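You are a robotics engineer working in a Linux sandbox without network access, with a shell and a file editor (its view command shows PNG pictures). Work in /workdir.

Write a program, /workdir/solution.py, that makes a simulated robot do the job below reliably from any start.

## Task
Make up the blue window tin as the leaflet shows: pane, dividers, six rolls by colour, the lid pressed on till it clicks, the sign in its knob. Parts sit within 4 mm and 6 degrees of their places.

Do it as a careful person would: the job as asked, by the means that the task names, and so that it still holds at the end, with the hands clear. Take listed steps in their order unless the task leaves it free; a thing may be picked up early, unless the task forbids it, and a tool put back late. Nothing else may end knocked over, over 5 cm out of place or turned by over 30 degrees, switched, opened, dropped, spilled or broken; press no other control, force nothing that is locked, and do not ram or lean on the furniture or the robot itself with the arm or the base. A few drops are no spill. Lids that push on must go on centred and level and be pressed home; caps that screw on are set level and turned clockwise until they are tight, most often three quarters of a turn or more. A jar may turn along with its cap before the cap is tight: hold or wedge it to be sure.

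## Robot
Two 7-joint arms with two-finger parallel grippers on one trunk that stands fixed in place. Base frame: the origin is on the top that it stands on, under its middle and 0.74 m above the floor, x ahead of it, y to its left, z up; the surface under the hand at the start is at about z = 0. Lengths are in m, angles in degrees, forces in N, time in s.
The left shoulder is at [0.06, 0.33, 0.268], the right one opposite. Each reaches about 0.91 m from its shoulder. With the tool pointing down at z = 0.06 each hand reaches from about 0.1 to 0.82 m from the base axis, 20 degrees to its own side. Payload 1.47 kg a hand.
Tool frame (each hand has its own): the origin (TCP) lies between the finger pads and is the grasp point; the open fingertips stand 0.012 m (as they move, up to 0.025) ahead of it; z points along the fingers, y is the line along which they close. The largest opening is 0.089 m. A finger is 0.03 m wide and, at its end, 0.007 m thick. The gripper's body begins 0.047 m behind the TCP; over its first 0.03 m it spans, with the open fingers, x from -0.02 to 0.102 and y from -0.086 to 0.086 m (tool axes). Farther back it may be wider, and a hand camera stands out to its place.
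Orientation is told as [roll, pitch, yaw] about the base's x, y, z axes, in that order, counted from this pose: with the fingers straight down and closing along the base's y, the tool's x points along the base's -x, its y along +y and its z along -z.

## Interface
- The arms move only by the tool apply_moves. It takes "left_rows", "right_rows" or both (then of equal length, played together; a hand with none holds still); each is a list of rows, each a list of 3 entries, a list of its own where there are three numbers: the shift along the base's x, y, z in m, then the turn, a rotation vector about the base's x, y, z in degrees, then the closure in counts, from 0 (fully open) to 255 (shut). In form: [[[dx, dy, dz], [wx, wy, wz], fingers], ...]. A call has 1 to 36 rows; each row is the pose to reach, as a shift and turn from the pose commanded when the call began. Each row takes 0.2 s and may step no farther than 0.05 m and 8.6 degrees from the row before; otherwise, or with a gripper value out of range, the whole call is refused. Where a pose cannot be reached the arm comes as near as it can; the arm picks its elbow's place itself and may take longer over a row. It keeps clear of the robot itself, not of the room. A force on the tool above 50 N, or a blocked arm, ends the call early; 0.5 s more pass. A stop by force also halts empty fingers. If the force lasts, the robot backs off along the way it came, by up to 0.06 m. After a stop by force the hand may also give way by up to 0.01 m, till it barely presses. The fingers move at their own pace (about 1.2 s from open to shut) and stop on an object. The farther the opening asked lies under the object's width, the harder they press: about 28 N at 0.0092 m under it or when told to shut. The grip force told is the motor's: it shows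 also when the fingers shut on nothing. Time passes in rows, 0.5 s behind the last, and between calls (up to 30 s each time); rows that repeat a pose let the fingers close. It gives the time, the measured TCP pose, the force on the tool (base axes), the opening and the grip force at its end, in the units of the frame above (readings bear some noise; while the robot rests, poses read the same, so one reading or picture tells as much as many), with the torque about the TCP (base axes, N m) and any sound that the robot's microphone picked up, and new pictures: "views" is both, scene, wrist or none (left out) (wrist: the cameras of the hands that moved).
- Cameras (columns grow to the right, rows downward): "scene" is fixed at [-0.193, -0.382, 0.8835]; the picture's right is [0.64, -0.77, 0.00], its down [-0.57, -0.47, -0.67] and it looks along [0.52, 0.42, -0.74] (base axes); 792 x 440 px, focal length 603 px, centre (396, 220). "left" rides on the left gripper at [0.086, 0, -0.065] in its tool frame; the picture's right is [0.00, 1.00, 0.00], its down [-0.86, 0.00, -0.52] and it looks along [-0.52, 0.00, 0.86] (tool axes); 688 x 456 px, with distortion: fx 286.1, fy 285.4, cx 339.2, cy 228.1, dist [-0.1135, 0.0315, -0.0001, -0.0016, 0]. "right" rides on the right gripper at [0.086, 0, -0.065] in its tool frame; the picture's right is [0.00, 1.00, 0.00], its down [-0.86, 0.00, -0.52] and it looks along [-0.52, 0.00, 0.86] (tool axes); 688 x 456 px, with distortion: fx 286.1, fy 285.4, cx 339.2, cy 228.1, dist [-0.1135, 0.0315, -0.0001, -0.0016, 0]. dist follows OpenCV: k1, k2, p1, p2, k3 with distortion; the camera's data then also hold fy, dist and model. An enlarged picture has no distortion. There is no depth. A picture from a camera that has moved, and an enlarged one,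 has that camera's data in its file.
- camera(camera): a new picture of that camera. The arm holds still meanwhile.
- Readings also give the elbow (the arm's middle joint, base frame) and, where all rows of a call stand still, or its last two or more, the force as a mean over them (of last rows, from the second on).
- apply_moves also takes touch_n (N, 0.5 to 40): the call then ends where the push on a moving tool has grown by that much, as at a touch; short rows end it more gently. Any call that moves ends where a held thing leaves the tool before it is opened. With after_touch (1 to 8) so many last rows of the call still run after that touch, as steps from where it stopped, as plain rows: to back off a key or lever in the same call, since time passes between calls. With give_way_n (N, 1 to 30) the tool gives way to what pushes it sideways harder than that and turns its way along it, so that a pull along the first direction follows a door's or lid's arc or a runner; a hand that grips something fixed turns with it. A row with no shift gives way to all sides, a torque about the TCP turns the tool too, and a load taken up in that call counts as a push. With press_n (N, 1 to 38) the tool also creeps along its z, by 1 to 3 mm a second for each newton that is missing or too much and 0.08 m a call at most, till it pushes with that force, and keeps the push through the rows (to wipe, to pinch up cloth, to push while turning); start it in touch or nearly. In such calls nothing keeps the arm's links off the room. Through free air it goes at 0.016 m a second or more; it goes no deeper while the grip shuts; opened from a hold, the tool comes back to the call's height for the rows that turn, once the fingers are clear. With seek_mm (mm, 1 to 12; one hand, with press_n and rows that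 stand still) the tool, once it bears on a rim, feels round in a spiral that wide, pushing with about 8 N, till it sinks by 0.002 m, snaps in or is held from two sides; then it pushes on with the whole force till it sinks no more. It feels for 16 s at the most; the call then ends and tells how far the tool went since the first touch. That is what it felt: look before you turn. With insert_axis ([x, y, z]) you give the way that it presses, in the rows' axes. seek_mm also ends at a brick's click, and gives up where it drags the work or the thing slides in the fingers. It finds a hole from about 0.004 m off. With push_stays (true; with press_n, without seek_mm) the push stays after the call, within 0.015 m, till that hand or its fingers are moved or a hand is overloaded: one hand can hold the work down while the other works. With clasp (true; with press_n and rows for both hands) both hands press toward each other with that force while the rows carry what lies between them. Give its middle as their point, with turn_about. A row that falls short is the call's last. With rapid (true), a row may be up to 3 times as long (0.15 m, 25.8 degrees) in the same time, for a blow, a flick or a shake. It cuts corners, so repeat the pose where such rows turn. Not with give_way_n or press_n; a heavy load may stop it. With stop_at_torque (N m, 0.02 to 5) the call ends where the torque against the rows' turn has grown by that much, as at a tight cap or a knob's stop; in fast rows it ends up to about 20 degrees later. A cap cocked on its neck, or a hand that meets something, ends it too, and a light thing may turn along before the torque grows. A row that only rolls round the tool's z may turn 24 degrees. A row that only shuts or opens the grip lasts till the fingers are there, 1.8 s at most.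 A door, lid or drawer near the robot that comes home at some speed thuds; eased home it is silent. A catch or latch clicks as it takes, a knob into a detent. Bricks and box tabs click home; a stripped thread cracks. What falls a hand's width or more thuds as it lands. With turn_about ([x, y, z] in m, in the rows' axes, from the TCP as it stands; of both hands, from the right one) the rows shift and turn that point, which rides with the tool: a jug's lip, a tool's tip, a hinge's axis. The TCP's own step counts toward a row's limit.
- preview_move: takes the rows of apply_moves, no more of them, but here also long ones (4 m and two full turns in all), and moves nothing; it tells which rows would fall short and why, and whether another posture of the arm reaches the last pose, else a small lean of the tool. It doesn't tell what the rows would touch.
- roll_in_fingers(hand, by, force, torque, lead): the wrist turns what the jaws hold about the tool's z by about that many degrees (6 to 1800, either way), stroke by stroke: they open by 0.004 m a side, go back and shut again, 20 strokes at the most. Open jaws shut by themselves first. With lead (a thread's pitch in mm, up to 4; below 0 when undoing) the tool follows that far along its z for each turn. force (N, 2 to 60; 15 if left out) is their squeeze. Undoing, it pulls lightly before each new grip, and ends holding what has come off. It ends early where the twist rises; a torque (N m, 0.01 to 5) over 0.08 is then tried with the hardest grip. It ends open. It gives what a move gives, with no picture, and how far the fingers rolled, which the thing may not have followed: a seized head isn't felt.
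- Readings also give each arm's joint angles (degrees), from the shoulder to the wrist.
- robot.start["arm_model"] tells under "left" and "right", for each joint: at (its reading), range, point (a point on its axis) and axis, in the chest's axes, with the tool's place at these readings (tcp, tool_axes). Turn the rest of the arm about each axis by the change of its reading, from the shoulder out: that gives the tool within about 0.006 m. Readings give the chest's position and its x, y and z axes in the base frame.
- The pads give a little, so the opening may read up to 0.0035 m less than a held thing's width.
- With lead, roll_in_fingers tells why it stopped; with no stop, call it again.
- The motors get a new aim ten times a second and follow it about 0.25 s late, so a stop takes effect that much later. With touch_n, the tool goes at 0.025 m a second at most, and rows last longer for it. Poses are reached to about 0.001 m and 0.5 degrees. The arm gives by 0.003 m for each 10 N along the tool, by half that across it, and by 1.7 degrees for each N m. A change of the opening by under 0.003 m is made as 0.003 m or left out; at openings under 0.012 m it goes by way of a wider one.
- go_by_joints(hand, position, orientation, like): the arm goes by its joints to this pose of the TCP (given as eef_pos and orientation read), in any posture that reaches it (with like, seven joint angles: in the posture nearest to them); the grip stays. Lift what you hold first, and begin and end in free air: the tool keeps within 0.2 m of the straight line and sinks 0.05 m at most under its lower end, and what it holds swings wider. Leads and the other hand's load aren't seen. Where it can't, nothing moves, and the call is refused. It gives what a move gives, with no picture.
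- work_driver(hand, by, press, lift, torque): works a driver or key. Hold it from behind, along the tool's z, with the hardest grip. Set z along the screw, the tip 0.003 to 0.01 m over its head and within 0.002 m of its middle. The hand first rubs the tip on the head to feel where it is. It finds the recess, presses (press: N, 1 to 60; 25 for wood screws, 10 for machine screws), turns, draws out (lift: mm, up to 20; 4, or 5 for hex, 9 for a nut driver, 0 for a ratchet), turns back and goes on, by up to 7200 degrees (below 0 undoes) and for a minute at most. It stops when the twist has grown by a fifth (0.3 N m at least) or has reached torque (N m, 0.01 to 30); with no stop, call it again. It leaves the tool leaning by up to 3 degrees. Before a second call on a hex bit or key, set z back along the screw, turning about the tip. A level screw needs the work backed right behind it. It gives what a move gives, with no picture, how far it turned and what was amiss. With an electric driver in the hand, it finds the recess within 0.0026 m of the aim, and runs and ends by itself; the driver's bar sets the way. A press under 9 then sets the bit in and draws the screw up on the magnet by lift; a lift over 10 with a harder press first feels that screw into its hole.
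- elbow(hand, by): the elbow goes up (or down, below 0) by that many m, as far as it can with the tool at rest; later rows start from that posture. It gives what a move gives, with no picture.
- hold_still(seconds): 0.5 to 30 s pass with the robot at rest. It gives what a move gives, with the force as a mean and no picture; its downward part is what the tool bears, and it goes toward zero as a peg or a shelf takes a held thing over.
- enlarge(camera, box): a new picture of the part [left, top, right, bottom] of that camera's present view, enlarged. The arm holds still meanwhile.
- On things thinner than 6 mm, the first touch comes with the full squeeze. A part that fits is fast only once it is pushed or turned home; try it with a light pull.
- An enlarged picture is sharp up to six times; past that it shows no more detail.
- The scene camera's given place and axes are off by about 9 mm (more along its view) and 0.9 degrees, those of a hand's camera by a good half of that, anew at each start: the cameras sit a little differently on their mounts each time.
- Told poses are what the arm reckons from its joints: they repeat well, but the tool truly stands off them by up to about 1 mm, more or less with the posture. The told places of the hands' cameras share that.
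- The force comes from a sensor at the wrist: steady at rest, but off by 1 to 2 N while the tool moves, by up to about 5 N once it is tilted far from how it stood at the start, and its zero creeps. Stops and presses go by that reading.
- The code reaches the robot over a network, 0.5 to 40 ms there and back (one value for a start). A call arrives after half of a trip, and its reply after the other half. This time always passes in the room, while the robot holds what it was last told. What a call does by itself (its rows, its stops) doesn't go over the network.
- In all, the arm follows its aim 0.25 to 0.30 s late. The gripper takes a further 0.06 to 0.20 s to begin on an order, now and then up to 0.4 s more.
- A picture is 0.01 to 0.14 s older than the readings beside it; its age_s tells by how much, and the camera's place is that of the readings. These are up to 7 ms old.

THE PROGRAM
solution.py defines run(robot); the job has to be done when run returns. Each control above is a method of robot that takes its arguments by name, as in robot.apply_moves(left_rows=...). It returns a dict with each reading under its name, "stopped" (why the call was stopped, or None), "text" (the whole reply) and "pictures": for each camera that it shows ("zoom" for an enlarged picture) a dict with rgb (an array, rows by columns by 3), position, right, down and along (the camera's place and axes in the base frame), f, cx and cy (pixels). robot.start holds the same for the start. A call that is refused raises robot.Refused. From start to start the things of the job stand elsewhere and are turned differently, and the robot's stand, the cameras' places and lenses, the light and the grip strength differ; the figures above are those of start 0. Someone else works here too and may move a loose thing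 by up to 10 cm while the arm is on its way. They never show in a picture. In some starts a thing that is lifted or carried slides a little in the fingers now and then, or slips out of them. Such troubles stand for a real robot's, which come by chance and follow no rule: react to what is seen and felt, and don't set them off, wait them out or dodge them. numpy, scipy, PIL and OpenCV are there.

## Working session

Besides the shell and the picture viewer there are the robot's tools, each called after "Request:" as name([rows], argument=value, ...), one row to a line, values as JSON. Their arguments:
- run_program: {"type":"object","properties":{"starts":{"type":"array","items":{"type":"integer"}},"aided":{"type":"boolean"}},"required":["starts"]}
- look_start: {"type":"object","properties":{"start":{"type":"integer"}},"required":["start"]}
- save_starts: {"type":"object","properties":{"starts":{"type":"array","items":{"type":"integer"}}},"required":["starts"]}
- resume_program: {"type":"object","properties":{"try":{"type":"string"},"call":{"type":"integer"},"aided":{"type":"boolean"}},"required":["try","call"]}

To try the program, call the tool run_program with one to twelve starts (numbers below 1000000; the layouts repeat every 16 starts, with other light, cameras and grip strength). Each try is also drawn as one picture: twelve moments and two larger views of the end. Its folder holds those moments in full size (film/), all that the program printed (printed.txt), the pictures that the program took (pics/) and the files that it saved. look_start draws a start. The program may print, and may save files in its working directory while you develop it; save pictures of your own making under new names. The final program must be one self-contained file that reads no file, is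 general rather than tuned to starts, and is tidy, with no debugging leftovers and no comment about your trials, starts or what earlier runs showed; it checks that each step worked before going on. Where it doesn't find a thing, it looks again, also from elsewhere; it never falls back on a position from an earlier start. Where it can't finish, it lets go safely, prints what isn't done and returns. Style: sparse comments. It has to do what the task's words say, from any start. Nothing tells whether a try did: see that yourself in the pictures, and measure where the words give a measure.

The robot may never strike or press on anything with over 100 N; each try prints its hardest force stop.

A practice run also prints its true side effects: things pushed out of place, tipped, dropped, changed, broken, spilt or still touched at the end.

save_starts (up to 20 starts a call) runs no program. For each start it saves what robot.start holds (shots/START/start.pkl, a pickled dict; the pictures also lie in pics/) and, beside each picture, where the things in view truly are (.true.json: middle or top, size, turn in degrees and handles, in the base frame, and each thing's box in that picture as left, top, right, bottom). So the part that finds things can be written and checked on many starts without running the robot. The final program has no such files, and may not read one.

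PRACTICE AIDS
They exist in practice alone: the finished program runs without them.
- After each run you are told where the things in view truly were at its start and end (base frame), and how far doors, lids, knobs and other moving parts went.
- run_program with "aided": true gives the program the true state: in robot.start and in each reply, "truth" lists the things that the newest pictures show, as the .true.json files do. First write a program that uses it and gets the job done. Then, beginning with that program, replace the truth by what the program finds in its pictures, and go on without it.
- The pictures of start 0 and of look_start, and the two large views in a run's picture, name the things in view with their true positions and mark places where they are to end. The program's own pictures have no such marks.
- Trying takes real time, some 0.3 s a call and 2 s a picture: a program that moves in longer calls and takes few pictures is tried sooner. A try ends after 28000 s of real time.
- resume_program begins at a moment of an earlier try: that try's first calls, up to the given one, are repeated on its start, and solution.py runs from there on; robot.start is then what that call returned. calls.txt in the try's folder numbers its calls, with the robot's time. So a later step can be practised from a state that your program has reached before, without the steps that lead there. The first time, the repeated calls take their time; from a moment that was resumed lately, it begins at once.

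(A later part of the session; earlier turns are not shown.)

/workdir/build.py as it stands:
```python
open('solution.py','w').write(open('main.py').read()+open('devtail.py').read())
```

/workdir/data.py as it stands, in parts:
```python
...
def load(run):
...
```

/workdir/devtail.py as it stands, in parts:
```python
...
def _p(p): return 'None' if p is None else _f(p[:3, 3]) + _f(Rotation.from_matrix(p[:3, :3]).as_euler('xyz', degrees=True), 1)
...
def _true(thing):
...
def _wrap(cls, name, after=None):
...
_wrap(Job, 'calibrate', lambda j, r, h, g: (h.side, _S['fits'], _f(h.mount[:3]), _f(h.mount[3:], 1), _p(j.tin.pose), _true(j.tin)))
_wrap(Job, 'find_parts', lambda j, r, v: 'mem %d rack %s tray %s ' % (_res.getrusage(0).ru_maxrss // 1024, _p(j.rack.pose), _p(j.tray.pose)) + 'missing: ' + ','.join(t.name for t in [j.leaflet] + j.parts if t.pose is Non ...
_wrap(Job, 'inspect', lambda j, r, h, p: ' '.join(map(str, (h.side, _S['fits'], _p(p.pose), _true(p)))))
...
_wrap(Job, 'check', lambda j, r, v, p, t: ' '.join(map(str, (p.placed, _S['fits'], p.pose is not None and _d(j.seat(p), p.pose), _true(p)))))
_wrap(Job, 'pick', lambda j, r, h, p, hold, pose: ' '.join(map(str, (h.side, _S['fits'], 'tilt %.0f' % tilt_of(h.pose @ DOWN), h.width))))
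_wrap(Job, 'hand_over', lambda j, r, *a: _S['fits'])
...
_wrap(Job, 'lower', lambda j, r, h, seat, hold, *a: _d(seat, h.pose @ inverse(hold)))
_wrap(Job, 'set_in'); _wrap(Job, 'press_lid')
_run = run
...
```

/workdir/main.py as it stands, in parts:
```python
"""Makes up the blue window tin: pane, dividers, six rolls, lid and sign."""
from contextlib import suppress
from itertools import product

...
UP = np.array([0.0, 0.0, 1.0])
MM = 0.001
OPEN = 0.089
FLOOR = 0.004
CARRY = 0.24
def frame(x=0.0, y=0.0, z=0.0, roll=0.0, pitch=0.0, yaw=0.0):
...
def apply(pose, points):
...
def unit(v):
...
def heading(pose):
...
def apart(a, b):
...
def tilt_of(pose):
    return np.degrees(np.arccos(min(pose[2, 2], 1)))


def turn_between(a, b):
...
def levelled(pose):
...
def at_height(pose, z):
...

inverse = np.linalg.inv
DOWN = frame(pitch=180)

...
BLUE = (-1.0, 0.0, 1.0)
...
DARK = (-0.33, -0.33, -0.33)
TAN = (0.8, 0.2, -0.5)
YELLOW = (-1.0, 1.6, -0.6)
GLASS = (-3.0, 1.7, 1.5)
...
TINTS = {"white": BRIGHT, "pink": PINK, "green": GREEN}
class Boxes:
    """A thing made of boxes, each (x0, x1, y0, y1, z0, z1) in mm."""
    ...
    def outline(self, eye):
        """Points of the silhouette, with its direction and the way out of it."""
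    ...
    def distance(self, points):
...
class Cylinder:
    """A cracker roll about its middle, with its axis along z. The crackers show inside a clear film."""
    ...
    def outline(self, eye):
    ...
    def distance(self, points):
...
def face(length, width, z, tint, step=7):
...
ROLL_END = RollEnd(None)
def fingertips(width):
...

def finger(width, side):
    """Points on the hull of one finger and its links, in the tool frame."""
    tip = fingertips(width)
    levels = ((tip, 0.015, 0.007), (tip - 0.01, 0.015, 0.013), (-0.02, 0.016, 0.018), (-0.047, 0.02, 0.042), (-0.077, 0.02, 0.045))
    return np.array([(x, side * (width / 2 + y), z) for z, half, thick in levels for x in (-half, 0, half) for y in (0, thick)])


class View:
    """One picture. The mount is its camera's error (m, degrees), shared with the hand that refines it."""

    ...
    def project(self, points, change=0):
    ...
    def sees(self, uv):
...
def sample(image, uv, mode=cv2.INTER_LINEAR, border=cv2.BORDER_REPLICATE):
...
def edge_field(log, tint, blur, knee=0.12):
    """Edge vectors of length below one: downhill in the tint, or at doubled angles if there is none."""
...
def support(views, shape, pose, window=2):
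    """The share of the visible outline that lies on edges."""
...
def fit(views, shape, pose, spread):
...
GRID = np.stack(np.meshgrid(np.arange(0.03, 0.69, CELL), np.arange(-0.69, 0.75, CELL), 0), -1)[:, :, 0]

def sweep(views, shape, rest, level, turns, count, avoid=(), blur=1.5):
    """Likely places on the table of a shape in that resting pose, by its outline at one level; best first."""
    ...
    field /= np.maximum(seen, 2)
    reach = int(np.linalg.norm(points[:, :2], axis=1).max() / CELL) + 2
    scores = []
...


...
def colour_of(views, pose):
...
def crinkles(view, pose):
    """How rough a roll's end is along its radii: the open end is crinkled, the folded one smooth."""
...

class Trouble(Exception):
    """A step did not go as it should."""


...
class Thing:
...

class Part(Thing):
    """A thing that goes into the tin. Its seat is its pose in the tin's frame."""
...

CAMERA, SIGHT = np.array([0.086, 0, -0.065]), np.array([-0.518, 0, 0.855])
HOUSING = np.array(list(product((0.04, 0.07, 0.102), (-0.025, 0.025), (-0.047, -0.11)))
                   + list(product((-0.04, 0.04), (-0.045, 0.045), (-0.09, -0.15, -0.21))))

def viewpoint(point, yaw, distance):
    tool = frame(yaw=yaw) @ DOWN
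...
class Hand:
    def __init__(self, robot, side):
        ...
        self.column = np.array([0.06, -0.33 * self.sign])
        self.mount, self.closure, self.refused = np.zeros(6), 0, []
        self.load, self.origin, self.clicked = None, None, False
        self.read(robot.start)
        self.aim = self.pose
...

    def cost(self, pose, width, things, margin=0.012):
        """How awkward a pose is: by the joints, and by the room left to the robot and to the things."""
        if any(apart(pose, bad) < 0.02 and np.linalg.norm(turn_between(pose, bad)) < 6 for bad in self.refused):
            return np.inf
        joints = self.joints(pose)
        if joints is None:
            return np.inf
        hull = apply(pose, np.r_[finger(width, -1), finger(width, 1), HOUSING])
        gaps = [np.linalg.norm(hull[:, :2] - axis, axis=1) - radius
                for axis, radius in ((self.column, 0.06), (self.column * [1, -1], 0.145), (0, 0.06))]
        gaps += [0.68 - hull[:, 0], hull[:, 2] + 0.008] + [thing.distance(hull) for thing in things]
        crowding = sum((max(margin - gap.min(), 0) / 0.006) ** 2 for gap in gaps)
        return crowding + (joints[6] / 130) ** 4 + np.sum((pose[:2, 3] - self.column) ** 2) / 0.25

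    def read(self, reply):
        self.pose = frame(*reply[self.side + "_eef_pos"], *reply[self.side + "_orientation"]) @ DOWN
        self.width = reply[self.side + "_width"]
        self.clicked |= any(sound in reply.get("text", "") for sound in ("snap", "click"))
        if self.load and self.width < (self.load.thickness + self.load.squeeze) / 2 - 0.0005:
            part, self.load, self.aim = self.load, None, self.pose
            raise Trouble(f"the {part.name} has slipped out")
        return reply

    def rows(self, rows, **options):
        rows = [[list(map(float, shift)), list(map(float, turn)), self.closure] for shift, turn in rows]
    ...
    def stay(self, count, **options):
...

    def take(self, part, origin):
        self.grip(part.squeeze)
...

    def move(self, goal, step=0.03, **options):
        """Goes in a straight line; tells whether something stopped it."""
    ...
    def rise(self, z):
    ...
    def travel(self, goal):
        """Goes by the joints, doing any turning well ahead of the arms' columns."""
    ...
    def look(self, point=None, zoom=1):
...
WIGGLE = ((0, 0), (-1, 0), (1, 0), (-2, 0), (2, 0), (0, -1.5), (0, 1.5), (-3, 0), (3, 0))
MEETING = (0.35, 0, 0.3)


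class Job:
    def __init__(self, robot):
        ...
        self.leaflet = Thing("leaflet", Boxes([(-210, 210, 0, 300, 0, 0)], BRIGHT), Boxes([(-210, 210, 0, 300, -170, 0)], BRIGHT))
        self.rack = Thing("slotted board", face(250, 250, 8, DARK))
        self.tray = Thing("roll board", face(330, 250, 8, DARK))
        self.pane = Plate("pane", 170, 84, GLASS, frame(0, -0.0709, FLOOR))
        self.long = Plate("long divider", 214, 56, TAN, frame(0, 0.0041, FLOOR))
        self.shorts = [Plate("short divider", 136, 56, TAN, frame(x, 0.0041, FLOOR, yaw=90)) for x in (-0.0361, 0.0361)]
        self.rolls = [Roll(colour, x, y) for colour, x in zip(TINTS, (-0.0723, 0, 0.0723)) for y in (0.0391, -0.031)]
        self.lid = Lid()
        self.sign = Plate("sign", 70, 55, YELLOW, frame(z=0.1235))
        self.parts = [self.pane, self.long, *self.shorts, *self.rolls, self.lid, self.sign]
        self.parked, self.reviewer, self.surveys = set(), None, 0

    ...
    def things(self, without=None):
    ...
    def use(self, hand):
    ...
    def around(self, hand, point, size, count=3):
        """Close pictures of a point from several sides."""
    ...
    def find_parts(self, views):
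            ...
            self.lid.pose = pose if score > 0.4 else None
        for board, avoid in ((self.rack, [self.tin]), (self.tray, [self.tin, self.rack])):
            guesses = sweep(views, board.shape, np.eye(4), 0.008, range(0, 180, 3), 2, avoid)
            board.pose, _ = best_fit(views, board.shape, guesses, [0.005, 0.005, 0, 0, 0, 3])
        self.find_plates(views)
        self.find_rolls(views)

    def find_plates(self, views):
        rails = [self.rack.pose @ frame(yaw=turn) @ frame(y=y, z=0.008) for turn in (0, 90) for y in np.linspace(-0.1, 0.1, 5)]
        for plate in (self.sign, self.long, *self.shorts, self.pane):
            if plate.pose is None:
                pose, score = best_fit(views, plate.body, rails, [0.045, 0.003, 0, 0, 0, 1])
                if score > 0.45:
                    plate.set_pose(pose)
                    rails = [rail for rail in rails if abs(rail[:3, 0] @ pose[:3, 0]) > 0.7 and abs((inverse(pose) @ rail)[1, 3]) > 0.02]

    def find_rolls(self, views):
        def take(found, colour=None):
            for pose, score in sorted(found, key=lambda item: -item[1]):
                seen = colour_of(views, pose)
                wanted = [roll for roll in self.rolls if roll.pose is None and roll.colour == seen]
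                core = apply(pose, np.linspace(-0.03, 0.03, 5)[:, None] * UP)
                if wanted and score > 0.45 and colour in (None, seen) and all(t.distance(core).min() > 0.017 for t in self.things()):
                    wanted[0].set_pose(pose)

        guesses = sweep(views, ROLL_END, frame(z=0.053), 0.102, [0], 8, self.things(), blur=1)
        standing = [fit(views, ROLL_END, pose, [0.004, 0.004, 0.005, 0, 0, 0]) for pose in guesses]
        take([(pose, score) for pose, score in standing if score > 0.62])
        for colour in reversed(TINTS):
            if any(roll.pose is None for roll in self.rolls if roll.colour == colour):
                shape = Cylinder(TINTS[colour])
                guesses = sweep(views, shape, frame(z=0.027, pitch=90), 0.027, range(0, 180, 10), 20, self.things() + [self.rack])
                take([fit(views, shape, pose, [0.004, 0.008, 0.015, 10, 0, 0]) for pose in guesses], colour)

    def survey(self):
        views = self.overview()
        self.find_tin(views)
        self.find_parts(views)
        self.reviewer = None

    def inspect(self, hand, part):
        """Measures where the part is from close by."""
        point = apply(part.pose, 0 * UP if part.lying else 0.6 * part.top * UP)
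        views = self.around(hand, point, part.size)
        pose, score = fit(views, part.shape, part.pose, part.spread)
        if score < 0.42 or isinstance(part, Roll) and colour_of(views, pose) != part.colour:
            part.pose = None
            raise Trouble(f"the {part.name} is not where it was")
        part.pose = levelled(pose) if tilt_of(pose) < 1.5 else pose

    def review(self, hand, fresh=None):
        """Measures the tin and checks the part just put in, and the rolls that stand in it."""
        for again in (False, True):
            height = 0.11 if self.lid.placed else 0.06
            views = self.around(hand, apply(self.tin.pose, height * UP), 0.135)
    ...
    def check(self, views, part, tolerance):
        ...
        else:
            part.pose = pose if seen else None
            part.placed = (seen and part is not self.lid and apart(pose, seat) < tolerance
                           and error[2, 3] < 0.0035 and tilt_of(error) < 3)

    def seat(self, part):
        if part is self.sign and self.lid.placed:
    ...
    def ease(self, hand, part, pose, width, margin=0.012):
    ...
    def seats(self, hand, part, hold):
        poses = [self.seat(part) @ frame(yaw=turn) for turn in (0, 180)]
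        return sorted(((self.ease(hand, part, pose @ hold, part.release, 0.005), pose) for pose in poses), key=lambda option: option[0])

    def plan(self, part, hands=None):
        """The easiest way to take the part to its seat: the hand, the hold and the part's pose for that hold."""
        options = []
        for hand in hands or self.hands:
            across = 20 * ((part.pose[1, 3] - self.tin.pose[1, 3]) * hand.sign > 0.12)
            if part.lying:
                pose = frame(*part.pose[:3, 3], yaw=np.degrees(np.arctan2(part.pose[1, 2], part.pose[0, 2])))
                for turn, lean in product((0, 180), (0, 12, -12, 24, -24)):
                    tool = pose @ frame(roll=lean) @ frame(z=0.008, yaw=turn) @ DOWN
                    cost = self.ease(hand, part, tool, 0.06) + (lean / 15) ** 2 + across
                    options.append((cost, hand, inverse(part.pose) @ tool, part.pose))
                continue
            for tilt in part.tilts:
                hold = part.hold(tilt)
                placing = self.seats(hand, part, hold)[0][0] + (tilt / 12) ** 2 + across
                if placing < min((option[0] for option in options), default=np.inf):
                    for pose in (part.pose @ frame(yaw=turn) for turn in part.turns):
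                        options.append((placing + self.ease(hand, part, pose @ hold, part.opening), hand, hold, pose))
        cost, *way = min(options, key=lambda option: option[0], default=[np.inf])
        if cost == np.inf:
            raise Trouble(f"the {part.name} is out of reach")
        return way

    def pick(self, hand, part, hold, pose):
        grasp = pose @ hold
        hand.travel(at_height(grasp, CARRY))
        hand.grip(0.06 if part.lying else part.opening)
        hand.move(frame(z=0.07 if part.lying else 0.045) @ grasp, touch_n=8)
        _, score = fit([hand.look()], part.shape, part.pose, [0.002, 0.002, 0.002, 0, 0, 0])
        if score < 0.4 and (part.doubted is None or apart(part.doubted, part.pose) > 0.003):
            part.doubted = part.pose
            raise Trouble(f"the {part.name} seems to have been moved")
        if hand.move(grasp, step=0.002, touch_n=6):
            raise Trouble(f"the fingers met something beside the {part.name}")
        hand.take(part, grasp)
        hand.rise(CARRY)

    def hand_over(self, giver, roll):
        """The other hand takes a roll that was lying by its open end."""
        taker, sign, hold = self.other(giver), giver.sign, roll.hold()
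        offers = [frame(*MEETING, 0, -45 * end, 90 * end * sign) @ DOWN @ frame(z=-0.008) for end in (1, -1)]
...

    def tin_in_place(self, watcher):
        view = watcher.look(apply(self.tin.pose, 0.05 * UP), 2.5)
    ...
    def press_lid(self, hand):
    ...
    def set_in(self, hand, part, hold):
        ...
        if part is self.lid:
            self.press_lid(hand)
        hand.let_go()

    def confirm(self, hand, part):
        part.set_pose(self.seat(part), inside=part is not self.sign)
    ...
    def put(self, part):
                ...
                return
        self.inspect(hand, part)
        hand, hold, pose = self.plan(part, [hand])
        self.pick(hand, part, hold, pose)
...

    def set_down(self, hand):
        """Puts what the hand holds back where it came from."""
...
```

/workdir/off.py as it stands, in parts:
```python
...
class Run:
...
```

View /workdir/v/a.png

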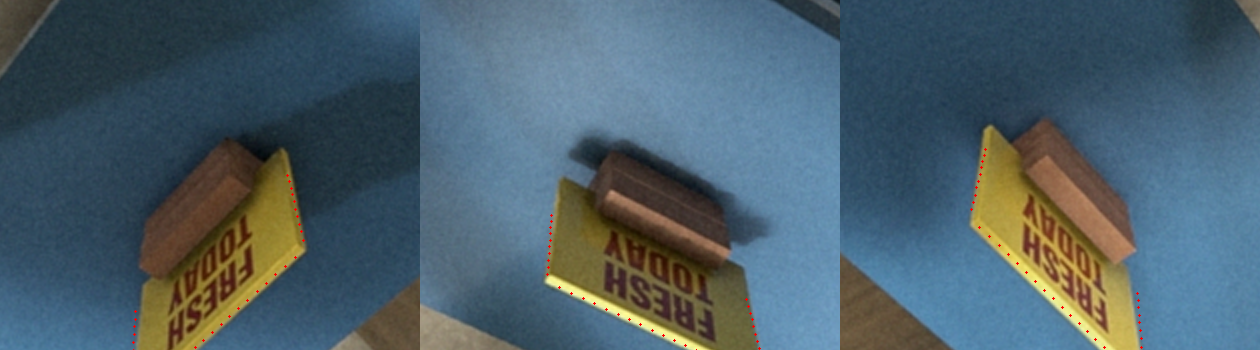

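```bash
cd /workdir && python3 - <<'E'
s=open('main.py').read()
def rep(a,b,n=1):
    global s
    assert s.count(a)==n,(s.count(a),a)
    s=s.replace(a,b)
def between(a,b,new):
    global s
    i=s.index(a); j=s.index(b,i); s=s[:i]+new+s[j:]
rep("from contextlib import suppress\n","from collections import namedtuple\nfrom contextlib import suppress\n")
rep("YELLOW = (-1.0, 1.6, -0.6)","YELLOW = (0.0, 1.0, -1.0)")
rep("np.arccos(min(pose[2, 2], 1))","np.arccos(np.clip(pose[2, 2], -1, 1))")
rep('''inverse = np.linalg.inv
''','''def upward(axis):
    """The most upward direction square to the axis."""
    return unit(UP - axis[2] * axis)


def axes_at(point, x, z):
    pose = frame(*point)
    pose[:3, :3] = np.transpose([x, np.cross(z, x), z])
    return pose


inverse = np.linalg.inv
''')
between("def finger(width, side):","class View:",'''def finger(width, side):
    """Points on the hull of one finger and its links, in the tool frame; the first six are on its end."""
    tip = fingertips(width)
    knots = np.array([(-0.077, 0.02, 0.045), (-0.047, 0.02, 0.042), (-0.02, 0.016, 0.018), (tip - 0.01, 0.015, 0.013), (tip, 0.015, 0.007)])
    levels = np.transpose([np.interp(np.linspace(tip, -0.077, 11), knots[:, 0], values) for values in knots.T])
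    return np.array([(x, side * (width / 2 + y), z) for z, half, thick in levels for x in (-half, 0, half) for y in (0, thick)])


''')
between("def sweep(","    reach = int(",'''def edges_from_above(views, level, tint, blur):
    """The mean edge field of the views, laid on the grid at that height."""
    field, seen = 0, 0
    for view in views:
        uv = view.project(GRID + level * UP)
        free = cv2.erode(view.sees(uv).astype(np.float32), np.ones((5, 5)))[..., None]
        field += edge_field(sample(cv2.blur(view.log, (2, 2)), uv), tint, blur) * free
        seen += free
    return field / np.maximum(seen, 2)


def sweep(views, shape, rest, level, turns, count, avoid=(), blur=1.5):
    """Likely places on the table of a shape in that resting pose, by its outline at one level; best first."""
    points, _, out = shape.outline(apply(inverse(rest), 10 * UP))
    points, out = apply(rest, points), out @ rest[:3, :3].T
    points, out = (a[abs(points[:, 2] - level) < 0.03] for a in (points, out))
    field = edges_from_above(views, level, shape.tint, blur)
''')
rep('''class Trouble(Exception):''','''def upside_down(views, plate, pose):
    """Whether a plate's slots or print show at the mirrored places instead of their own."""
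    inner = np.array(list(product(np.linspace(-0.45, 0.45, 9) * plate.length, [0], np.linspace(0.05, 0.95, 9) * plate.top)))
    votes = 0
    for view in views:
        plain, own, other = (sample(view.log, view.project(apply(place, points)))
                             for place, points in ((pose, inner), (pose, plate.marks), (pose @ plate.flip, plate.marks)))
        plain = np.median(plain, 0)
        votes += abs(other - plain).sum() - abs(own - plain).sum()
    return votes > 0


class Trouble(Exception):''')
between("class Part(Thing):","CAMERA, SIGHT =",'''Grip = namedtuple("Grip", "width opening squeeze release")


class Part(Thing):
    """A thing that goes into the tin. Its seat is its pose in the tin's frame."""
    turns, tilts, foot = (0, 180), (0, 15, -15, 25, -25, 35, -35, 45, -45), 0.0
    placed, tries, lying, lost, doubted = False, 0, False, False, None

    def set_pose(self, pose, inside=False):
        self.pose = pose

    def lose(self):
        self.pose, self.lost = None, True

    def hold(self, tilt=0):
        """The tool's pose in the part's frame, leaning about the line along which the fingers close."""
        tip, sin, cos = fingertips(self.grip.width), np.sin(np.radians(tilt)), np.cos(np.radians(tilt))
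        z = self.top - self.depth + tip * cos + 0.011 * abs(sin)
        return frame(x=(tip - 0.008) * sin, z=z) @ DOWN @ frame(pitch=tilt)


class Plate(Part):
    """A flat part; its origin is the middle of its lower edge. The marks (x, z in mm) tell its top from its foot."""
    grip, depth = Grip(0.003, 0.022, 0.0, 0.016), 0.02

    def __init__(self, name, length, height, tint, seat, marks=()):
        box = [(-length / 2, length / 2, -1.5, 1.5, 0, height)]
        super().__init__(name, Boxes(box, tint, step=4))
        self.face, self.upper = face(length, height, 0, tint), Boxes(box, tint, step=4, above=16)
        self.edge = Boxes(box, None if tint is GLASS else tint, step=4, above=height - 1)
        self.length, self.top, self.size, self.seat = length * MM, height * MM, length / 2 * MM + 0.02, seat
        self.marks = np.array([(x, 0, z) for x, z in marks]).reshape(-1, 3) * MM
        self.centre, self.flip = self.top / 2 * UP, frame(z=self.top, roll=180)
        self.by_ends = self.length < OPEN - 0.01
        span = self.length if self.by_ends else self.top
        self.side_grip = Grip(span, min(span + 0.009, OPEN), span - 0.009, min(span + 0.009, OPEN))

    def set_pose(self, pose, inside=False):
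        leaning = tilt_of(pose) > 15
        self.pose, self.lying, self.depth = pose, tilt_of(pose) > 58, 0.012 if leaning else 0.02
        self.shape = self.edge if inside else self.body if leaning else self.upper
        self.spread = [0, 0.003, 0.004, 0, 1.5, 1] if inside else [0.01, 0.005, 0.004, 8 if leaning else 3, 2, 2]

    def side_grasps(self):
        """Ways to pinch it by its edges where it has fallen: a penalty, the tool's pose."""
        normal = self.pose[:3, 1] * np.sign(self.pose[2, 1])
        top = axes_at(apply(self.pose, self.centre) + 0.0015 * normal, self.pose[:3, 2 if self.by_ends else 0], normal)
        end = self.length / 2 - 0.015
        shifts, pitches = ((0, -0.012, 0.012), range(-60, 61, 15)) if self.by_ends else ((-0.048, 0.048, -end, end), (0, -15, 15))
        for shift, turn, pitch, lean, bite in product(shifts, (0, 180), pitches, (0, -3, 3, -10, 10, -19, 19), (6, 3, 1.5)):
            depth = bite * MM + self.side_grip.width / 2 * abs(np.sin(np.radians(lean))) - 0.015 * abs(np.sin(np.radians(pitch)))
            tips = top @ frame(x=shift, z=-depth, roll=lean, yaw=turn) @ DOWN @ frame(pitch=pitch)
            yield 9 / bite + (lean / 12) ** 2 + abs(pitch) / 8 + 20 * abs(shift), tips @ frame(z=-fingertips(self.side_grip.width))


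class Roll(Part):
    grip, side_grip, depth = Grip(0.05, 0.064, 0.04, 0.053), Grip(0.05, 0.06, 0.04, 0.06), 0.019
    top, foot, centre, turns = 0.049, 0.049, np.zeros(3), range(0, 360, 20)

    def __init__(self, colour, x, y):
        super().__init__(colour + " roll", ROLL_END, Cylinder(TINTS[colour]))
        self.colour, self.seat = colour, frame(x, y, FLOOR + self.foot, yaw=90)

    def set_pose(self, pose, inside=False):
        self.pose, self.lying = pose, tilt_of(pose) > 45
        self.shape, self.size = (self.body, 0.14) if self.lying else (ROLL_END, 0.09)
        self.spread = [0.006, 0.012, 0.012, 10, 5, 0] if self.lying else [0.012, 0.012, 0.006, 0, 0, 0]

    def bed(self):
        """The frame of the lying roll with x along it and z upward."""
        return axes_at(self.pose[:3, 3], self.pose[:3, 2], upward(self.pose[:3, 2]))

    def side_grasps(self):
        for turn, lean in product((0, 180), (0, 12, -12, 24, -24)):
            yield (lean / 15) ** 2, self.bed() @ frame(roll=lean) @ frame(z=0.008, yaw=turn) @ DOWN


class Lid(Part):
    grip, depth = Grip(0.024, 0.045, 0.0, 0.04), 0.023
    top, size, seat, clicked = 0.059, 0.15, frame(z=0.0785), False
    spread = [0.008, 0.008, 0.005, 4, 4, 3]

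    def __init__(self):
        lid = (-115, 115, -80, 80, 0, 31.5)
        super().__init__("lid", Boxes([lid], BLUE, bevel=0.9), Boxes([lid, (-23, 23, -12, 12, 0, 59)], BLUE))


''')
between("HOUSING =","def viewpoint",'''HOUSING = np.array([*product(np.linspace(0.03, 0.103, 6), (-0.025, 0, 0.025), np.linspace(-0.05, -0.11, 6)),
                    *product((-0.04, 0, 0.04), (-0.045, 0, 0.045), np.linspace(-0.09, -0.21, 5))])


''')
rep("        self.load, self.origin, self.clicked = None, None, False\n","        self.load, self.held, self.origin, self.clicked = None, None, None, False\n")
between("    def cost(self","    def rows(",'''    def cost(self, pose, width, things, margin=0.012):
        """How awkward a pose is: by the joints, by the room left to the robot and to the things, and by earlier failures."""
        joints = self.joints(pose)
        if joints is None:
            return np.inf
        hull = apply(pose, hand_hull(width))
        gaps = [np.linalg.norm(hull[:, :2] - axis, axis=1) - radius
                for axis, radius in ((self.column, 0.06), (self.column * [1, -1], 0.145), (0, 0.06))]
        gaps += [0.68 - hull[:, 0], hull[:, 2] + 0.012] + [thing.distance(hull) for thing in things]
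        crowding = sum((max(margin - gap.min(), 0) / 0.006) ** 2 for gap in gaps) + 8 * sum(gap.min() < MM for gap in gaps[4:])
        failures = sum(apart(pose, bad) < 0.012 and np.linalg.norm(turn_between(pose, bad)) < 6 for bad in self.failed)
        return crowding + 30 * failures + (joints[6] / 130) ** 4 + np.sum((pose[:2, 3] - self.column) ** 2) / 0.25

    def read(self, reply):
        self.pose = frame(*reply[self.side + "_eef_pos"], *reply[self.side + "_orientation"]) @ DOWN
        self.width = reply[self.side + "_width"]
        self.clicked |= any(sound in reply.get("text", "") for sound in ("snap", "click"))
        if self.load and self.width < self.held.squeeze + 0.0012:
            part, self.load, self.aim = self.load, None, self.pose
            part.lose()
            raise Trouble(f"the {part.name} is not in the fingers")
        return reply

''')
rep("def viewpoint(",'''@lru_cache
def hand_hull(width):
    return np.r_[finger(width, -1), finger(width, 1), HOUSING]


def viewpoint(''')
rep("from itertools import product","from functools import lru_cache\nfrom itertools import product")
s=s.replace("self.refused","self.failed")
between("    def take(","    def move(self",'''    def take(self, part, grip, origin):
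        self.grip(grip.squeeze)
        self.load, self.held, self.origin, self.clicked = part, grip, origin, False
        self.stay(1)
        if abs(self.width - grip.width) > 0.0045:
            self.load = None
            raise Trouble(f"the {part.name} is askew in the fingers")

    def let_go(self):
        self.load = None
        self.grip(self.held.release)

''')
rep('''        self.rack = Thing("slotted board", face(250, 250, 8, DARK))
        self.tray = Thing("roll board", face(330, 250, 8, DARK))
''','''        rails = [(-120, 120, y - 10, y + 10, 0, 22) for y in RAILS]
        self.rack = Thing("slotted board", face(250, 250, 8, DARK), Boxes([(-125, 125, -125, 125, 0, 8), *rails], DARK, step=50))
''')
rep("MEETING = (0.35, 0, 0.3)\n","MEETING = (0.35, 0, 0.3)\nRAILS = (-100, -50, 0, 50, 100)\n")
rep('''frame(0, 0.0041, FLOOR))
        self.shorts = [Plate("short divider", 136, 56, TAN, frame(x, 0.0041, FLOOR, yaw=90)) for x in (-0.0361, 0.0361)]''','''frame(0, 0.0041, FLOOR), product((-37, -35, 35, 37), range(34, 56, 2)))
        self.shorts = [Plate("short divider", 136, 56, TAN, frame(x, 0.0041, FLOOR, yaw=90), product((-1, 1), range(2, 24, 2)))
                       for x in (-0.0361, 0.0361)]''')
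rep("frame(z=0.1235))","frame(z=0.1235), product(range(-20, 21, 2), range(40, 50, 2)))")
rep("self.parked, self.reviewer, self.surveys = set(), None, 0","self.parked, self.reviewer, self.clutter, self.surveys = set(), None, None, 0")
between("        for board, avoid in","    def find_rolls",'''        self.find_plates(views)
        self.find_rolls(views)
        for plate in self.parts:
            if isinstance(plate, Plate) and plate.lost and plate.pose is None:
                self.find_fallen(views, plate)
        self.clutter = cv2.dilate(np.linalg.norm(edges_from_above(views, 0.004, None, 1.5), axis=2), np.ones((25, 25)))

    def find_plates(self, views):
        guesses = sweep(views, self.rack.shape, np.eye(4), 0.008, range(0, 90, 3), 2, [self.tin])
        board, _ = best_fit(views, self.rack.shape, guesses, [0.005, 0.005, 0, 0, 0, 3])
        slots = Boxes([(-120, 120, y - 2.5, y + 2.5, 22, 22) for y in RAILS], DARK)
        self.rack.pose = max(board, board @ frame(yaw=90), key=lambda pose: support(views, slots, pose))
        rails = [self.rack.pose @ frame(y=y * MM, z=0.008) for y in RAILS]
        for plate in sorted((self.sign, self.long, *self.shorts, self.pane), key=lambda plate: plate.lost):
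            if plate.pose is None:
                pose, score = best_fit(views, plate.upper, rails, [0.045, 0.003, 0, 0, 0, 1])
                if score > (0.6 if plate.lost else 0.45):
                    plate.set_pose(pose)
                    rails = [rail for rail in rails if abs((inverse(pose) @ rail)[1, 3]) > 0.02]

    def find_fallen(self, views, plate):
        """Looks for a plate that lies, leans or stands outside the slots."""
        bulky = [thing for thing in self.things() if not isinstance(thing, Plate)]
        guesses = []
        for level, avoid in ((0.004, bulky), (0.035, bulky), (0.1, [])):
            for flat in sweep(views, plate.face, frame(z=level), level, range(0, 180, 5), 4, avoid):
                guesses += [flat @ frame(roll=90 + slope) @ frame(*-plate.centre) for slope in (0, 20, -20, 40, -40)]
        for foot in (0, 0.022):
            guesses += sweep(views, plate.edge, frame(z=foot), foot + plate.top, range(0, 180, 2), 4, self.things(), blur=1)
        found = [fit(views, plate.body, pose, [0.008, 0.012, 0.008, 12, 3, 3]) for pose in guesses]
        for pose, score in sorted(found, key=lambda item: -item[1]):
            if score > 0.45 and all(thing.distance(apply(pose, [plate.centre]))[0] > 0.008 for thing in self.things()):
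                return plate.set_pose(pose)

''')
between("    def inspect(","    def review(",'''    def inspect(self, hand, part):
        """Measures where the part is from close by."""
        point = apply(part.pose, part.centre if part.lying else 0.6 * part.top * UP)
        views = self.around(hand, point, part.size)
        pose, score = fit(views, part.shape, part.pose, part.spread)
        if score < (0.42 if part.lying else 0.52) or part in self.rolls and colour_of(views, pose) != part.colour:
            part.lose()
            raise Trouble(f"the {part.name} is not where it was")
        if part.lying and part not in self.rolls and upside_down(views, part, pose):
            pose = pose @ part.flip
        part.pose = levelled(pose) if tilt_of(pose) < 1.5 else pose

''')
rep("height = 0.11 if self.lid.placed else 0.06","height = 0.135 if self.sign.placed else 0.11 if self.lid.placed else 0.06")
rep('''        else:
            part.pose = pose if seen else None
            part.placed = (seen and part is not self.lid and apart(pose, seat) < tolerance
                           and error[2, 3] < 0.0035 and tilt_of(error) < 3)
''','''        elif seen:
            part.pose = pose
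            part.placed = part is not self.lid and apart(pose, seat) < tolerance and error[2, 3] < 0.0035 and tilt_of(error) < 3.5
        else:
            part.placed = False
            part.lose()
''')
rep("part.release, 0.005)","part.grip.release, 0.005)")
between("    def plan(","    def tin_in_place(",'''    def plan(self, part, hands=None):
        """The easiest way to take the part to its seat: the hand, its pose at the grasp and its hold on the part."""
        best = (np.inf,)
        for hand in hands or self.hands:
            across = 20 * ((part.pose[1, 3] - self.tin.pose[1, 3]) * hand.sign > 0.12)
            if part.lying:
                options = [(across + penalty + self.digging(part, tool), tool, part.pose) for penalty, tool in part.side_grasps()]
            else:
                options = []
                for tilt in part.tilts:
                    if across + (tilt / 12) ** 2 < best[0]:
                        penalty = across + (tilt / 12) ** 2 + self.seats(hand, part, part.hold(tilt))[0][0]
                        poses = [part.pose @ frame(yaw=turn) for turn in part.turns]
                        options += [(penalty, pose @ part.hold(tilt), pose) for pose in poses]
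            for penalty, tool, pose in sorted(options, key=lambda option: option[0]):
                if penalty < best[0]:
                    cost = penalty + self.ease(hand, part, tool, (part.side_grip if part.lying else part.grip).opening)
                    best = min(best, (cost, hand, tool, inverse(pose) @ tool), key=lambda option: option[0])
        if best[0] == np.inf:
            raise Trouble(f"the {part.name} is out of reach")
        return best[1:]

    def digging(self, part, tool):
        """A penalty for fingers that would have to sink into the table or the slotted board."""
        hull = apply(tool, hand_hull(part.side_grip.width))
        hull = hull[hull[:, 2] < 0.025]
        return 5 * (min(hull[:, 2].min(initial=0), self.rack.distance(hull).min(initial=0)) / MM) ** 2

    def room(self, part, tool, width):
        return min(thing.distance(apply(tool, hand_hull(width))).min() for thing in self.things(without=part))

    def roll_clear(self, hand, roll):
        """Rolls a lying roll under the fingertips, away from what it lies against."""
        bed = roll.bed()
        way = max(1, -1, key=lambda way: self.ease(hand, roll, bed @ frame(y=-0.03 * way, z=0.008) @ DOWN, 0.06, 0.03)
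                  if False else self.room(roll, bed @ frame(y=0.03 * way, z=0.008) @ DOWN, 0.0))
        over = [bed @ frame(y=-0.002 * way, z=0.025 + fingertips(0.04), yaw=turn) @ DOWN for turn in (90, -90)]
        start = min(over, key=lambda pose: self.ease(hand, roll, pose, 0.04))
        hand.travel(at_height(start, CARRY))
        hand.grip(0.04)
        if hand.move(frame(z=0.06) @ start, touch_n=8) or hand.move(frame(z=0.005) @ start, step=0.003, touch_n=5):
            hand.failed.append(start)
            raise Trouble(f"the fingers met something over the {roll.name}")
        hand.move(frame(z=-0.006) @ start, step=MM, touch_n=3)
        hand.move(frame(z=-0.002) @ hand.aim)
        hand.move(frame(*0.032 * way * bed[:3, 1]) @ hand.aim, step=0.002, touch_n=10)
        hand.move(frame(z=0.01) @ hand.aim, step=0.002)
        hand.rise(CARRY)
        roll.pose = frame(*0.016 * way * bed[:3, 1]) @ roll.pose

    def pick(self, hand, part, grasp):
        grip, back = part.side_grip if part.lying else part.grip, upward(grasp[:3, 1])
        before = frame(*(0.07 if part.lying else 0.045) * back) @ grasp
        hand.travel(at_height(before, CARRY))
        hand.grip(grip.opening)
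        touched = hand.move(before, touch_n=8)
        _, score = fit([hand.look()], part.shape, part.pose, [0.002, 0.002, 0.002, 0, 0, 0])
        if score < 0.5 and (part.doubted is None or apart(part.doubted, part.pose) > 0.003):
            part.doubted = part.pose
            raise Trouble(f"the {part.name} seems to have been moved")
        if touched or hand.move(grasp, step=0.002, touch_n=5) and hand.pose[2, 3] > grasp[2, 3] + 0.003:
            hand.failed.append(grasp)
            hand.move(before)
            raise Trouble(f"the hand met something beside the {part.name}")
        hand.take(part, grip, grasp)
        hand.rise(CARRY)

    def offer_roll(self, giver, taker, roll, middle):
        """Turns the roll's open end to the taker; tells the roll's pose as the taker sees it, and the hold."""
        def facing(distance):
            return middle @ frame(z=distance) @ DOWN

        def show(offer):
            giver.travel(offer)
            taker.travel(facing(0.15))
            return taker.look(apply(middle, roll.top * UP), 2.5)

        offers = [frame(*MEETING, 0, -45 * end, 90 * end * giver.sign) @ DOWN @ frame(z=-0.008) for end in (1, -1)]
        roughness = []
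        for offer in offers:
            view = show(offer)
            pose, _ = fit([view], ROLL_END, middle, [0.012, 0.012, 0, 0, 0, 0])
            roughness.append(crinkles(view, pose))
            taker.travel(facing(0.26))
        views = [show(offers[np.argmax(roughness)])]
        taker.grip(0.07)
        taker.move(facing(0.095))
        pose, score = fit(views + [taker.look()], ROLL_END, middle, [0.012, 0.012, 0.004, 0, 0, 0])
        if score < 0.4:
            raise Trouble("the roll is not seen in the other hand")
        return pose, roll.hold()

    def offer_plate(self, giver, taker, plate, held):
        """Turns the plate's upper edge to the taker; tells the plate's pose as the taker sees it, and the hold."""
        plate.depth, options = 0.016, []
        for turn, tilt in product((0, 180), (0, 15, -15, 25, -25)):
            hold = frame(yaw=turn) @ plate.hold(tilt)
            if hold[0, 0] * held[0, 3] < 0.01 and hold[0, 2] * held[0, 3] > -0.005:
                placing = min(self.seats(taker, plate, hold)[0][0], 50) + (tilt / 12) ** 2
                for side, lean, swing in product((90, -90), (30, 45, 60, 75), (0, 30, -30)):
                    pose = frame(*MEETING, 0, -lean, swing - 90 * giver.sign) @ frame(*-plate.centre, yaw=side)
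                    steep = max(tilt_of(pose @ held @ DOWN), lean)
                    if steep < 85:
                        cost = giver.cost(pose @ held, OPEN, []) + taker.cost(pose @ frame(z=0.1) @ hold, OPEN, [])
                        options.append((placing + cost + (steep / 45) ** 2 + abs(swing) / 30, pose, hold))
        _, pose, hold = min(options, key=lambda option: option[0])
        giver.travel(pose @ held)
        views = []
        for aside in (0.08, 0):
            taker.travel(pose @ frame(y=aside * np.sign(held[1, 2]), z=0.1) @ hold)
            views.append(taker.look())
        taker.grip(0.03)
        seen, score = fit(views, plate.body, pose, [0.005, 0.005, 0.004, 4, 2, 4])
        return seen if score > 0.4 else pose, hold

    def hand_over(self, giver, part, held):
        """The other hand takes a part that was lying by its upper end."""
        taker = self.other(giver)
        self.parked.discard(taker)
        try:
            if part in self.rolls:
                pose, hold = self.offer_roll(giver, taker, part, frame(*MEETING, 0, -45, -90 * giver.sign))
            else:
                pose, hold = self.offer_plate(giver, taker, part, held)
            taker.move(pose @ frame(z=0.035) @ hold)
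            if taker.move(pose @ hold, step=0.002, touch_n=5):
                raise Trouble("the hands have met")
            taker.take(part, part.grip, None)
        except Trouble:
            taker.grip(part.grip.opening)
            taker.move(taker.aim @ frame(z=-0.08))
            raise
        giver.let_go()
        giver.move(giver.aim @ frame(z=-0.08), step=0.01)
        part.pose = None
        self.use(taker)
        return taker, hold

''')
rep('''        way = max(1, -1, key=lambda way: self.ease(hand, roll, bed @ frame(y=-0.03 * way, z=0.008) @ DOWN, 0.06, 0.03)
                  if False else self.room(roll, bed @ frame(y=0.03 * way, z=0.008) @ DOWN, 0.0))
''','''        way = min(1, -1, key=lambda way: hand.crowding(bed @ frame(y=0.04 * way, z=0.008) @ DOWN, 0.0, self.things(roll), 0.06))
''')
between("    def cost(self","    def read(",'''    def crowding(self, pose, width, things, margin):
        """A penalty for too little room between the hand and the robot, the wall, the table or the things."""
        hull = apply(pose, hand_hull(width))
        gaps = [np.linalg.norm(hull[:, :2] - axis, axis=1).min() - radius
                for axis, radius in ((self.column, 0.06), (self.column * [1, -1], 0.145), (0, 0.06))]
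        gaps += [0.68 - hull[:, 0].max(), hull[:, 2].min() + 0.012]
        near = [thing.distance(hull).min() for thing in things]
        return sum((max(margin - gap, 0) / 0.006) ** 2 for gap in gaps + near) + 8 * sum(gap < MM for gap in near)

    def cost(self, pose, width, things, margin=0.012):
        """How awkward a pose is: by the room, the joints, the reach and what has failed there before."""
        joints = self.joints(pose)
        if joints is None:
            return np.inf
        failures = sum(apart(pose, bad) < 0.012 and np.linalg.norm(turn_between(pose, bad)) < 6 for bad in self.failed)
        strain = (joints[6] / 130) ** 4 + np.sum((pose[:2, 3] - self.column) ** 2) / 0.25
        return self.crowding(pose, width, things, margin) + strain + 30 * failures

''')
rep('''            self.press_lid(hand)
        hand.let_go()
''','''            self.press_lid(hand)
        hand.let_go()
        hand.rise(CARRY)
''')
between("        self.inspect(hand, part)\n        hand, hold, pose","    def set_down(",'''        for again in range(4):
            self.inspect(hand, part)
            _, grasp, hold = self.plan(part, [hand])
            if again == 3 or part not in self.rolls or not part.lying or self.room(part, grasp, part.side_grip.opening) > 0.002:
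                break
            self.roll_clear(hand, part)
        self.pick(hand, part, grasp)
        if part.lying:
            hand, hold = self.hand_over(hand, part, hold)
        self.set_in(hand, part, hold)
        self.confirm(hand, part)

    def free_spot(self, hand, part):
        """A pose for the part on the bare table."""
        middle = np.s_[70:-70:12, 90:180:12]
        spots = GRID[middle].reshape(-1, 3)
        room = np.min([thing.distance(spots) for thing in self.things(part) + [self.rack]], 0)
        best = np.argsort(self.clutter[middle].ravel() + 20 * np.maximum(part.size - 0.03 - room, 0))[:30]
        poses = [frame(*spot + part.foot * UP, yaw=turn) for spot in spots[best] for turn in range(0, 360, 90)]
        return min(poses, key=lambda pose: self.ease(hand, part, pose @ part.hold(), part.grip.opening) + 10 * abs(pose[1, 3]))

''')
open('main.py','w').write(s)
d=open('devtail.py').read()
d=d.replace("lambda j, r, h, p, hold, pose:","lambda j, r, h, p, g:")
d=d.replace("'mem %d rack %s tray %s ' % (_res.getrusage(0).ru_maxrss // 1024, _p(j.rack.pose), _p(j.tray.pose)) + ","' '.join('%s %s %s' % (t.name, _p(t.pose), _true(t)) for t in j.parts if t.lost and not t.placed) + ' ' + ")
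d=d.replace("_wrap(Job, 'set_in');","_wrap(Job, 'roll_clear', lambda j, r, *a: ''); _wrap(Job, 'set_in');")
open('devtail.py','w').write(d)
E
python3 build.py; python3 -c "import solution"; cat t13.py; cat > t22.py <<'E'
from off import *
import main,glob,sys,itertools
class Rob: start=pickle.load(open('shots/0/start.pkl','rb'))
bf=main.best_fit; sc=[]
def best_fit(*a):
    r=bf(*a); sc.append(round(float(r[1]),2)); return r
main.best_fit=best_fit
key={'pane':'pane','long divider':'long','short divider':'short','sign':'sign'}
for r in sorted(glob.glob('runs/01[79]*'))[int(sys.argv[1])::2]:
    R=Run(r[5:]); m=R.m
    groups=[list(g) for t,g in itertools.groupby(m,key=lambda e:e['tag']) if 'overview' in t]
    for g in groups[:1]+groups[1:][-1:]:
        R.m=g; V=R.views(''); j=Job(Rob); j.tin.pose=tin_truth(V); sc.clear(); t0=time.time()
        plates=[p for p in j.parts if isinstance(p,Plate)]; used=[]
        for p in plates:
            T=[t for t in truths(V,key[p.name]) if not any(t is u for u in used)]
            if g is not groups[0]:
                if not T or np.linalg.norm(T[0]['centre'][:2]-j.tin.pose[:2,3])<.09: p.placed=True; p.set_pose(j.seat(p),True)
                else: p.lost=T[0]['tilt']>7 or abs(T[0]['foot_top_z'][0]-.008)>.003; used.append(T[0])
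        j.find_parts(V); o=[]
        for p in plates:
            if p.placed: continue
            T=truths(V,key[p.name])
            e=None if p.pose is None else min(int(1000*np.linalg.norm(apply(p.pose,p.centre)-t['centre'])) for t in T)
            o.append(f"{key[p.name]}{'*'*p.lost}={e}")
        k=truths(V,'slotted')[0]
        print(r[-3:],*o,'rack',round((heading(j.rack.pose)-k['yaw']+90)%180-90),sc[3:],'%.0fs'%(time.time()-t0),flush=True)
E
export OMP_NUM_THREADS=1 OPENBLAS_NUM_THREADS=1; python3 t22.py 0 > /tmp/a.txt 2>&1 & python3 t22.py 1 > /tmp/b.txt 2>&1; wait; cat /tmp/a.txt /tmp/b.txt
```

```text
from off import *
import json,glob
def setup(k):
    class R: start=pickle.load(open(f'shots/{k}/start.pkl','rb'))
    T=[]
    for f in glob.glob(f'shots/{k}/pics/*.true.json'):
        for t in json.load(open(f))['things']:
            if not any(o['name']==t['name'] and o['centre']==t['centre'] for o in T): T.append(t)
    j=Job(R); g=lambda n:[t for t in T if n in t['name']]
    t=g('window tin')[0]; j.tin.pose=frame(*t['centre'][:2],0,yaw=t['yaw'])@frame(y=-.0015)
    t=g('leaflet')[0]; j.leaflet.pose=frame(*t['centre'][:2],.005,yaw=t['yaw'])@frame(y=-.0974,roll=60)
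    for p in j.parts:
        c=g(p.name.replace(' roll',' cracker'))
        if not c: continue
        t=c[0]; T.remove(t)
        if isinstance(p,Roll): p.set_pose(frame(*t['centre'],pitch=t['tilt'],yaw=t['yaw']+90) if t['tilt'] else frame(*t['centre']))
        else: p.pose=frame(*t['centre'],yaw=t['yaw'])@frame(z=-p.top/2)
    return j
if __name__=='__main__':
  for k in range(16):
    j=setup(k); o=[]; t0=time.time()
    for p in j.parts:
        if p.pose is None: o.append('?'); continue
        try:
            h,hold,pose=j.plan(p); tool=pose@hold; c1=j.ease(h,p,tool,.06 if p.lying else p.opening); s=h.side[0]+('L' if p.lying else '')
            if p.lying: h=j.other(h); hold=p.hold(); p.set_pose(p.seat)
            c2,seat=j.seats(h,p,hold)[0]; tl=tilt_of(tool@DOWN); o.append('%s%s:%.0f/%.0f'%(s,'t%.0f'%tl if tl>1 else '',c1,c2)); p.pose=seat; p.placed=True
        except Trouble as e: o.append('X')
    print(k,*o,'%.0fs'%(time.time()-t0))
214 pane=0 long=1 short=1 short=1 sign=1 rack 0 [0.87, 0.82, 0.82, 0.8, 0.84] 6s
216 pane=2 long=2 short=1 short=2 sign=4 rack 0 [0.8, 0.74, 0.84, 0.71, 0.72] 8s
219 pane=0 long=0 short=0 short=50 sign=103 rack 0 [0.68, 0.86, 0.73, 0.46, 0.58] 8s
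300 pane=2 long=1 short=1 short=None sign=103 rack 0 [0.72, 0.61, 0.6, 0.4, 0.7] 9s
300 pane*=161 long*=1 short=1 short*=83 sign=3 rack 1 [0.86, 0.77, 0.51, 0.63, 0.34] 26s
302 pane=0 long=1 short=1 short=2 sign=3 rack 1 [0.79, 0.73, 0.83, 0.74, 0.61] 6s
302 pane*=0 long*=1 short*=1 short*=100 sign*=312 rack 0 [0.32, 0.38, 0.42, 0.42, 0.33] 48s
304 pane=0 long=1 short=1 short=0 sign=2 rack 0 [0.89, 0.73, 0.83, 0.79, 0.75] 8s
304 pane*=1 long=1 short=1 short=2 sign*=3 rack 0 [0.72, 0.68, 0.57, 0.4, 0.27] 24s
306 pane=2 long=1 short=1 short=1 sign=1 rack 0 [0.85, 0.68, 0.84, 0.82, 0.73] 6s
306 pane*=0 long=101 short=0 short=81 sign*=3 rack 1 [0.55, 0.55, 0.51, 0.33, 0.2] 22s
215 pane=1 long=2 short=0 short=2 sign=3 rack 0 [0.76, 0.75, 0.65, 0.64, 0.74] 8s
215 sign*=4 rack -1 [0.41] 17s
217 pane=1 long=0 short=0 short=83 sign=51 rack -1 [0.72, 0.69, 0.64, 0.46, 0.72] 6s
217 sign=2 rack 0 [0.82] 8s
221 pane=1 long=2 short=0 short=2 sign=2 rack 0 [0.72, 0.86, 0.71, 0.64, 0.8] 7s
301 pane=1 long=1 short=0 short=0 sign=3 rack 0 [0.7, 0.86, 0.7, 0.7, 0.76] 7s
301 pane*=233 long*=1 short=1 short=1 sign*=4 rack 0 [0.8, 0.74, 0.24, 0.35, 0.23] 33s
303 pane=1 long=1 short=0 short=0 sign=2 rack 1 [0.72, 0.68, 0.66, 0.61, 0.76] 7s
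303 pane*=282 long*=1 short=1 short=76 sign*=25 rack 0 [0.84, 0.52, 0.31, 0.39, 0.31] 33s
305 pane=0 long=0 short=0 short=0 sign=1 rack 0 [0.8, 0.78, 0.76, 0.75, 0.82] 6s
305 pane*=286 long*=2 short=22 short*=0 sign*=3 rack 1 [0.52, 0.53, 0.38, 0.37, 0.43] 39s
307 pane=1 long=116 short=1 short=85 sign=3 rack 1 [0.8, 0.65, 0.67, 0.63, 0.84] 5s
307 pane*=250 long=0 short=1 short=1 sign*=5 rack 0 [0.75, 0.63, 0.45, 0.33, 0.25] 20s
```

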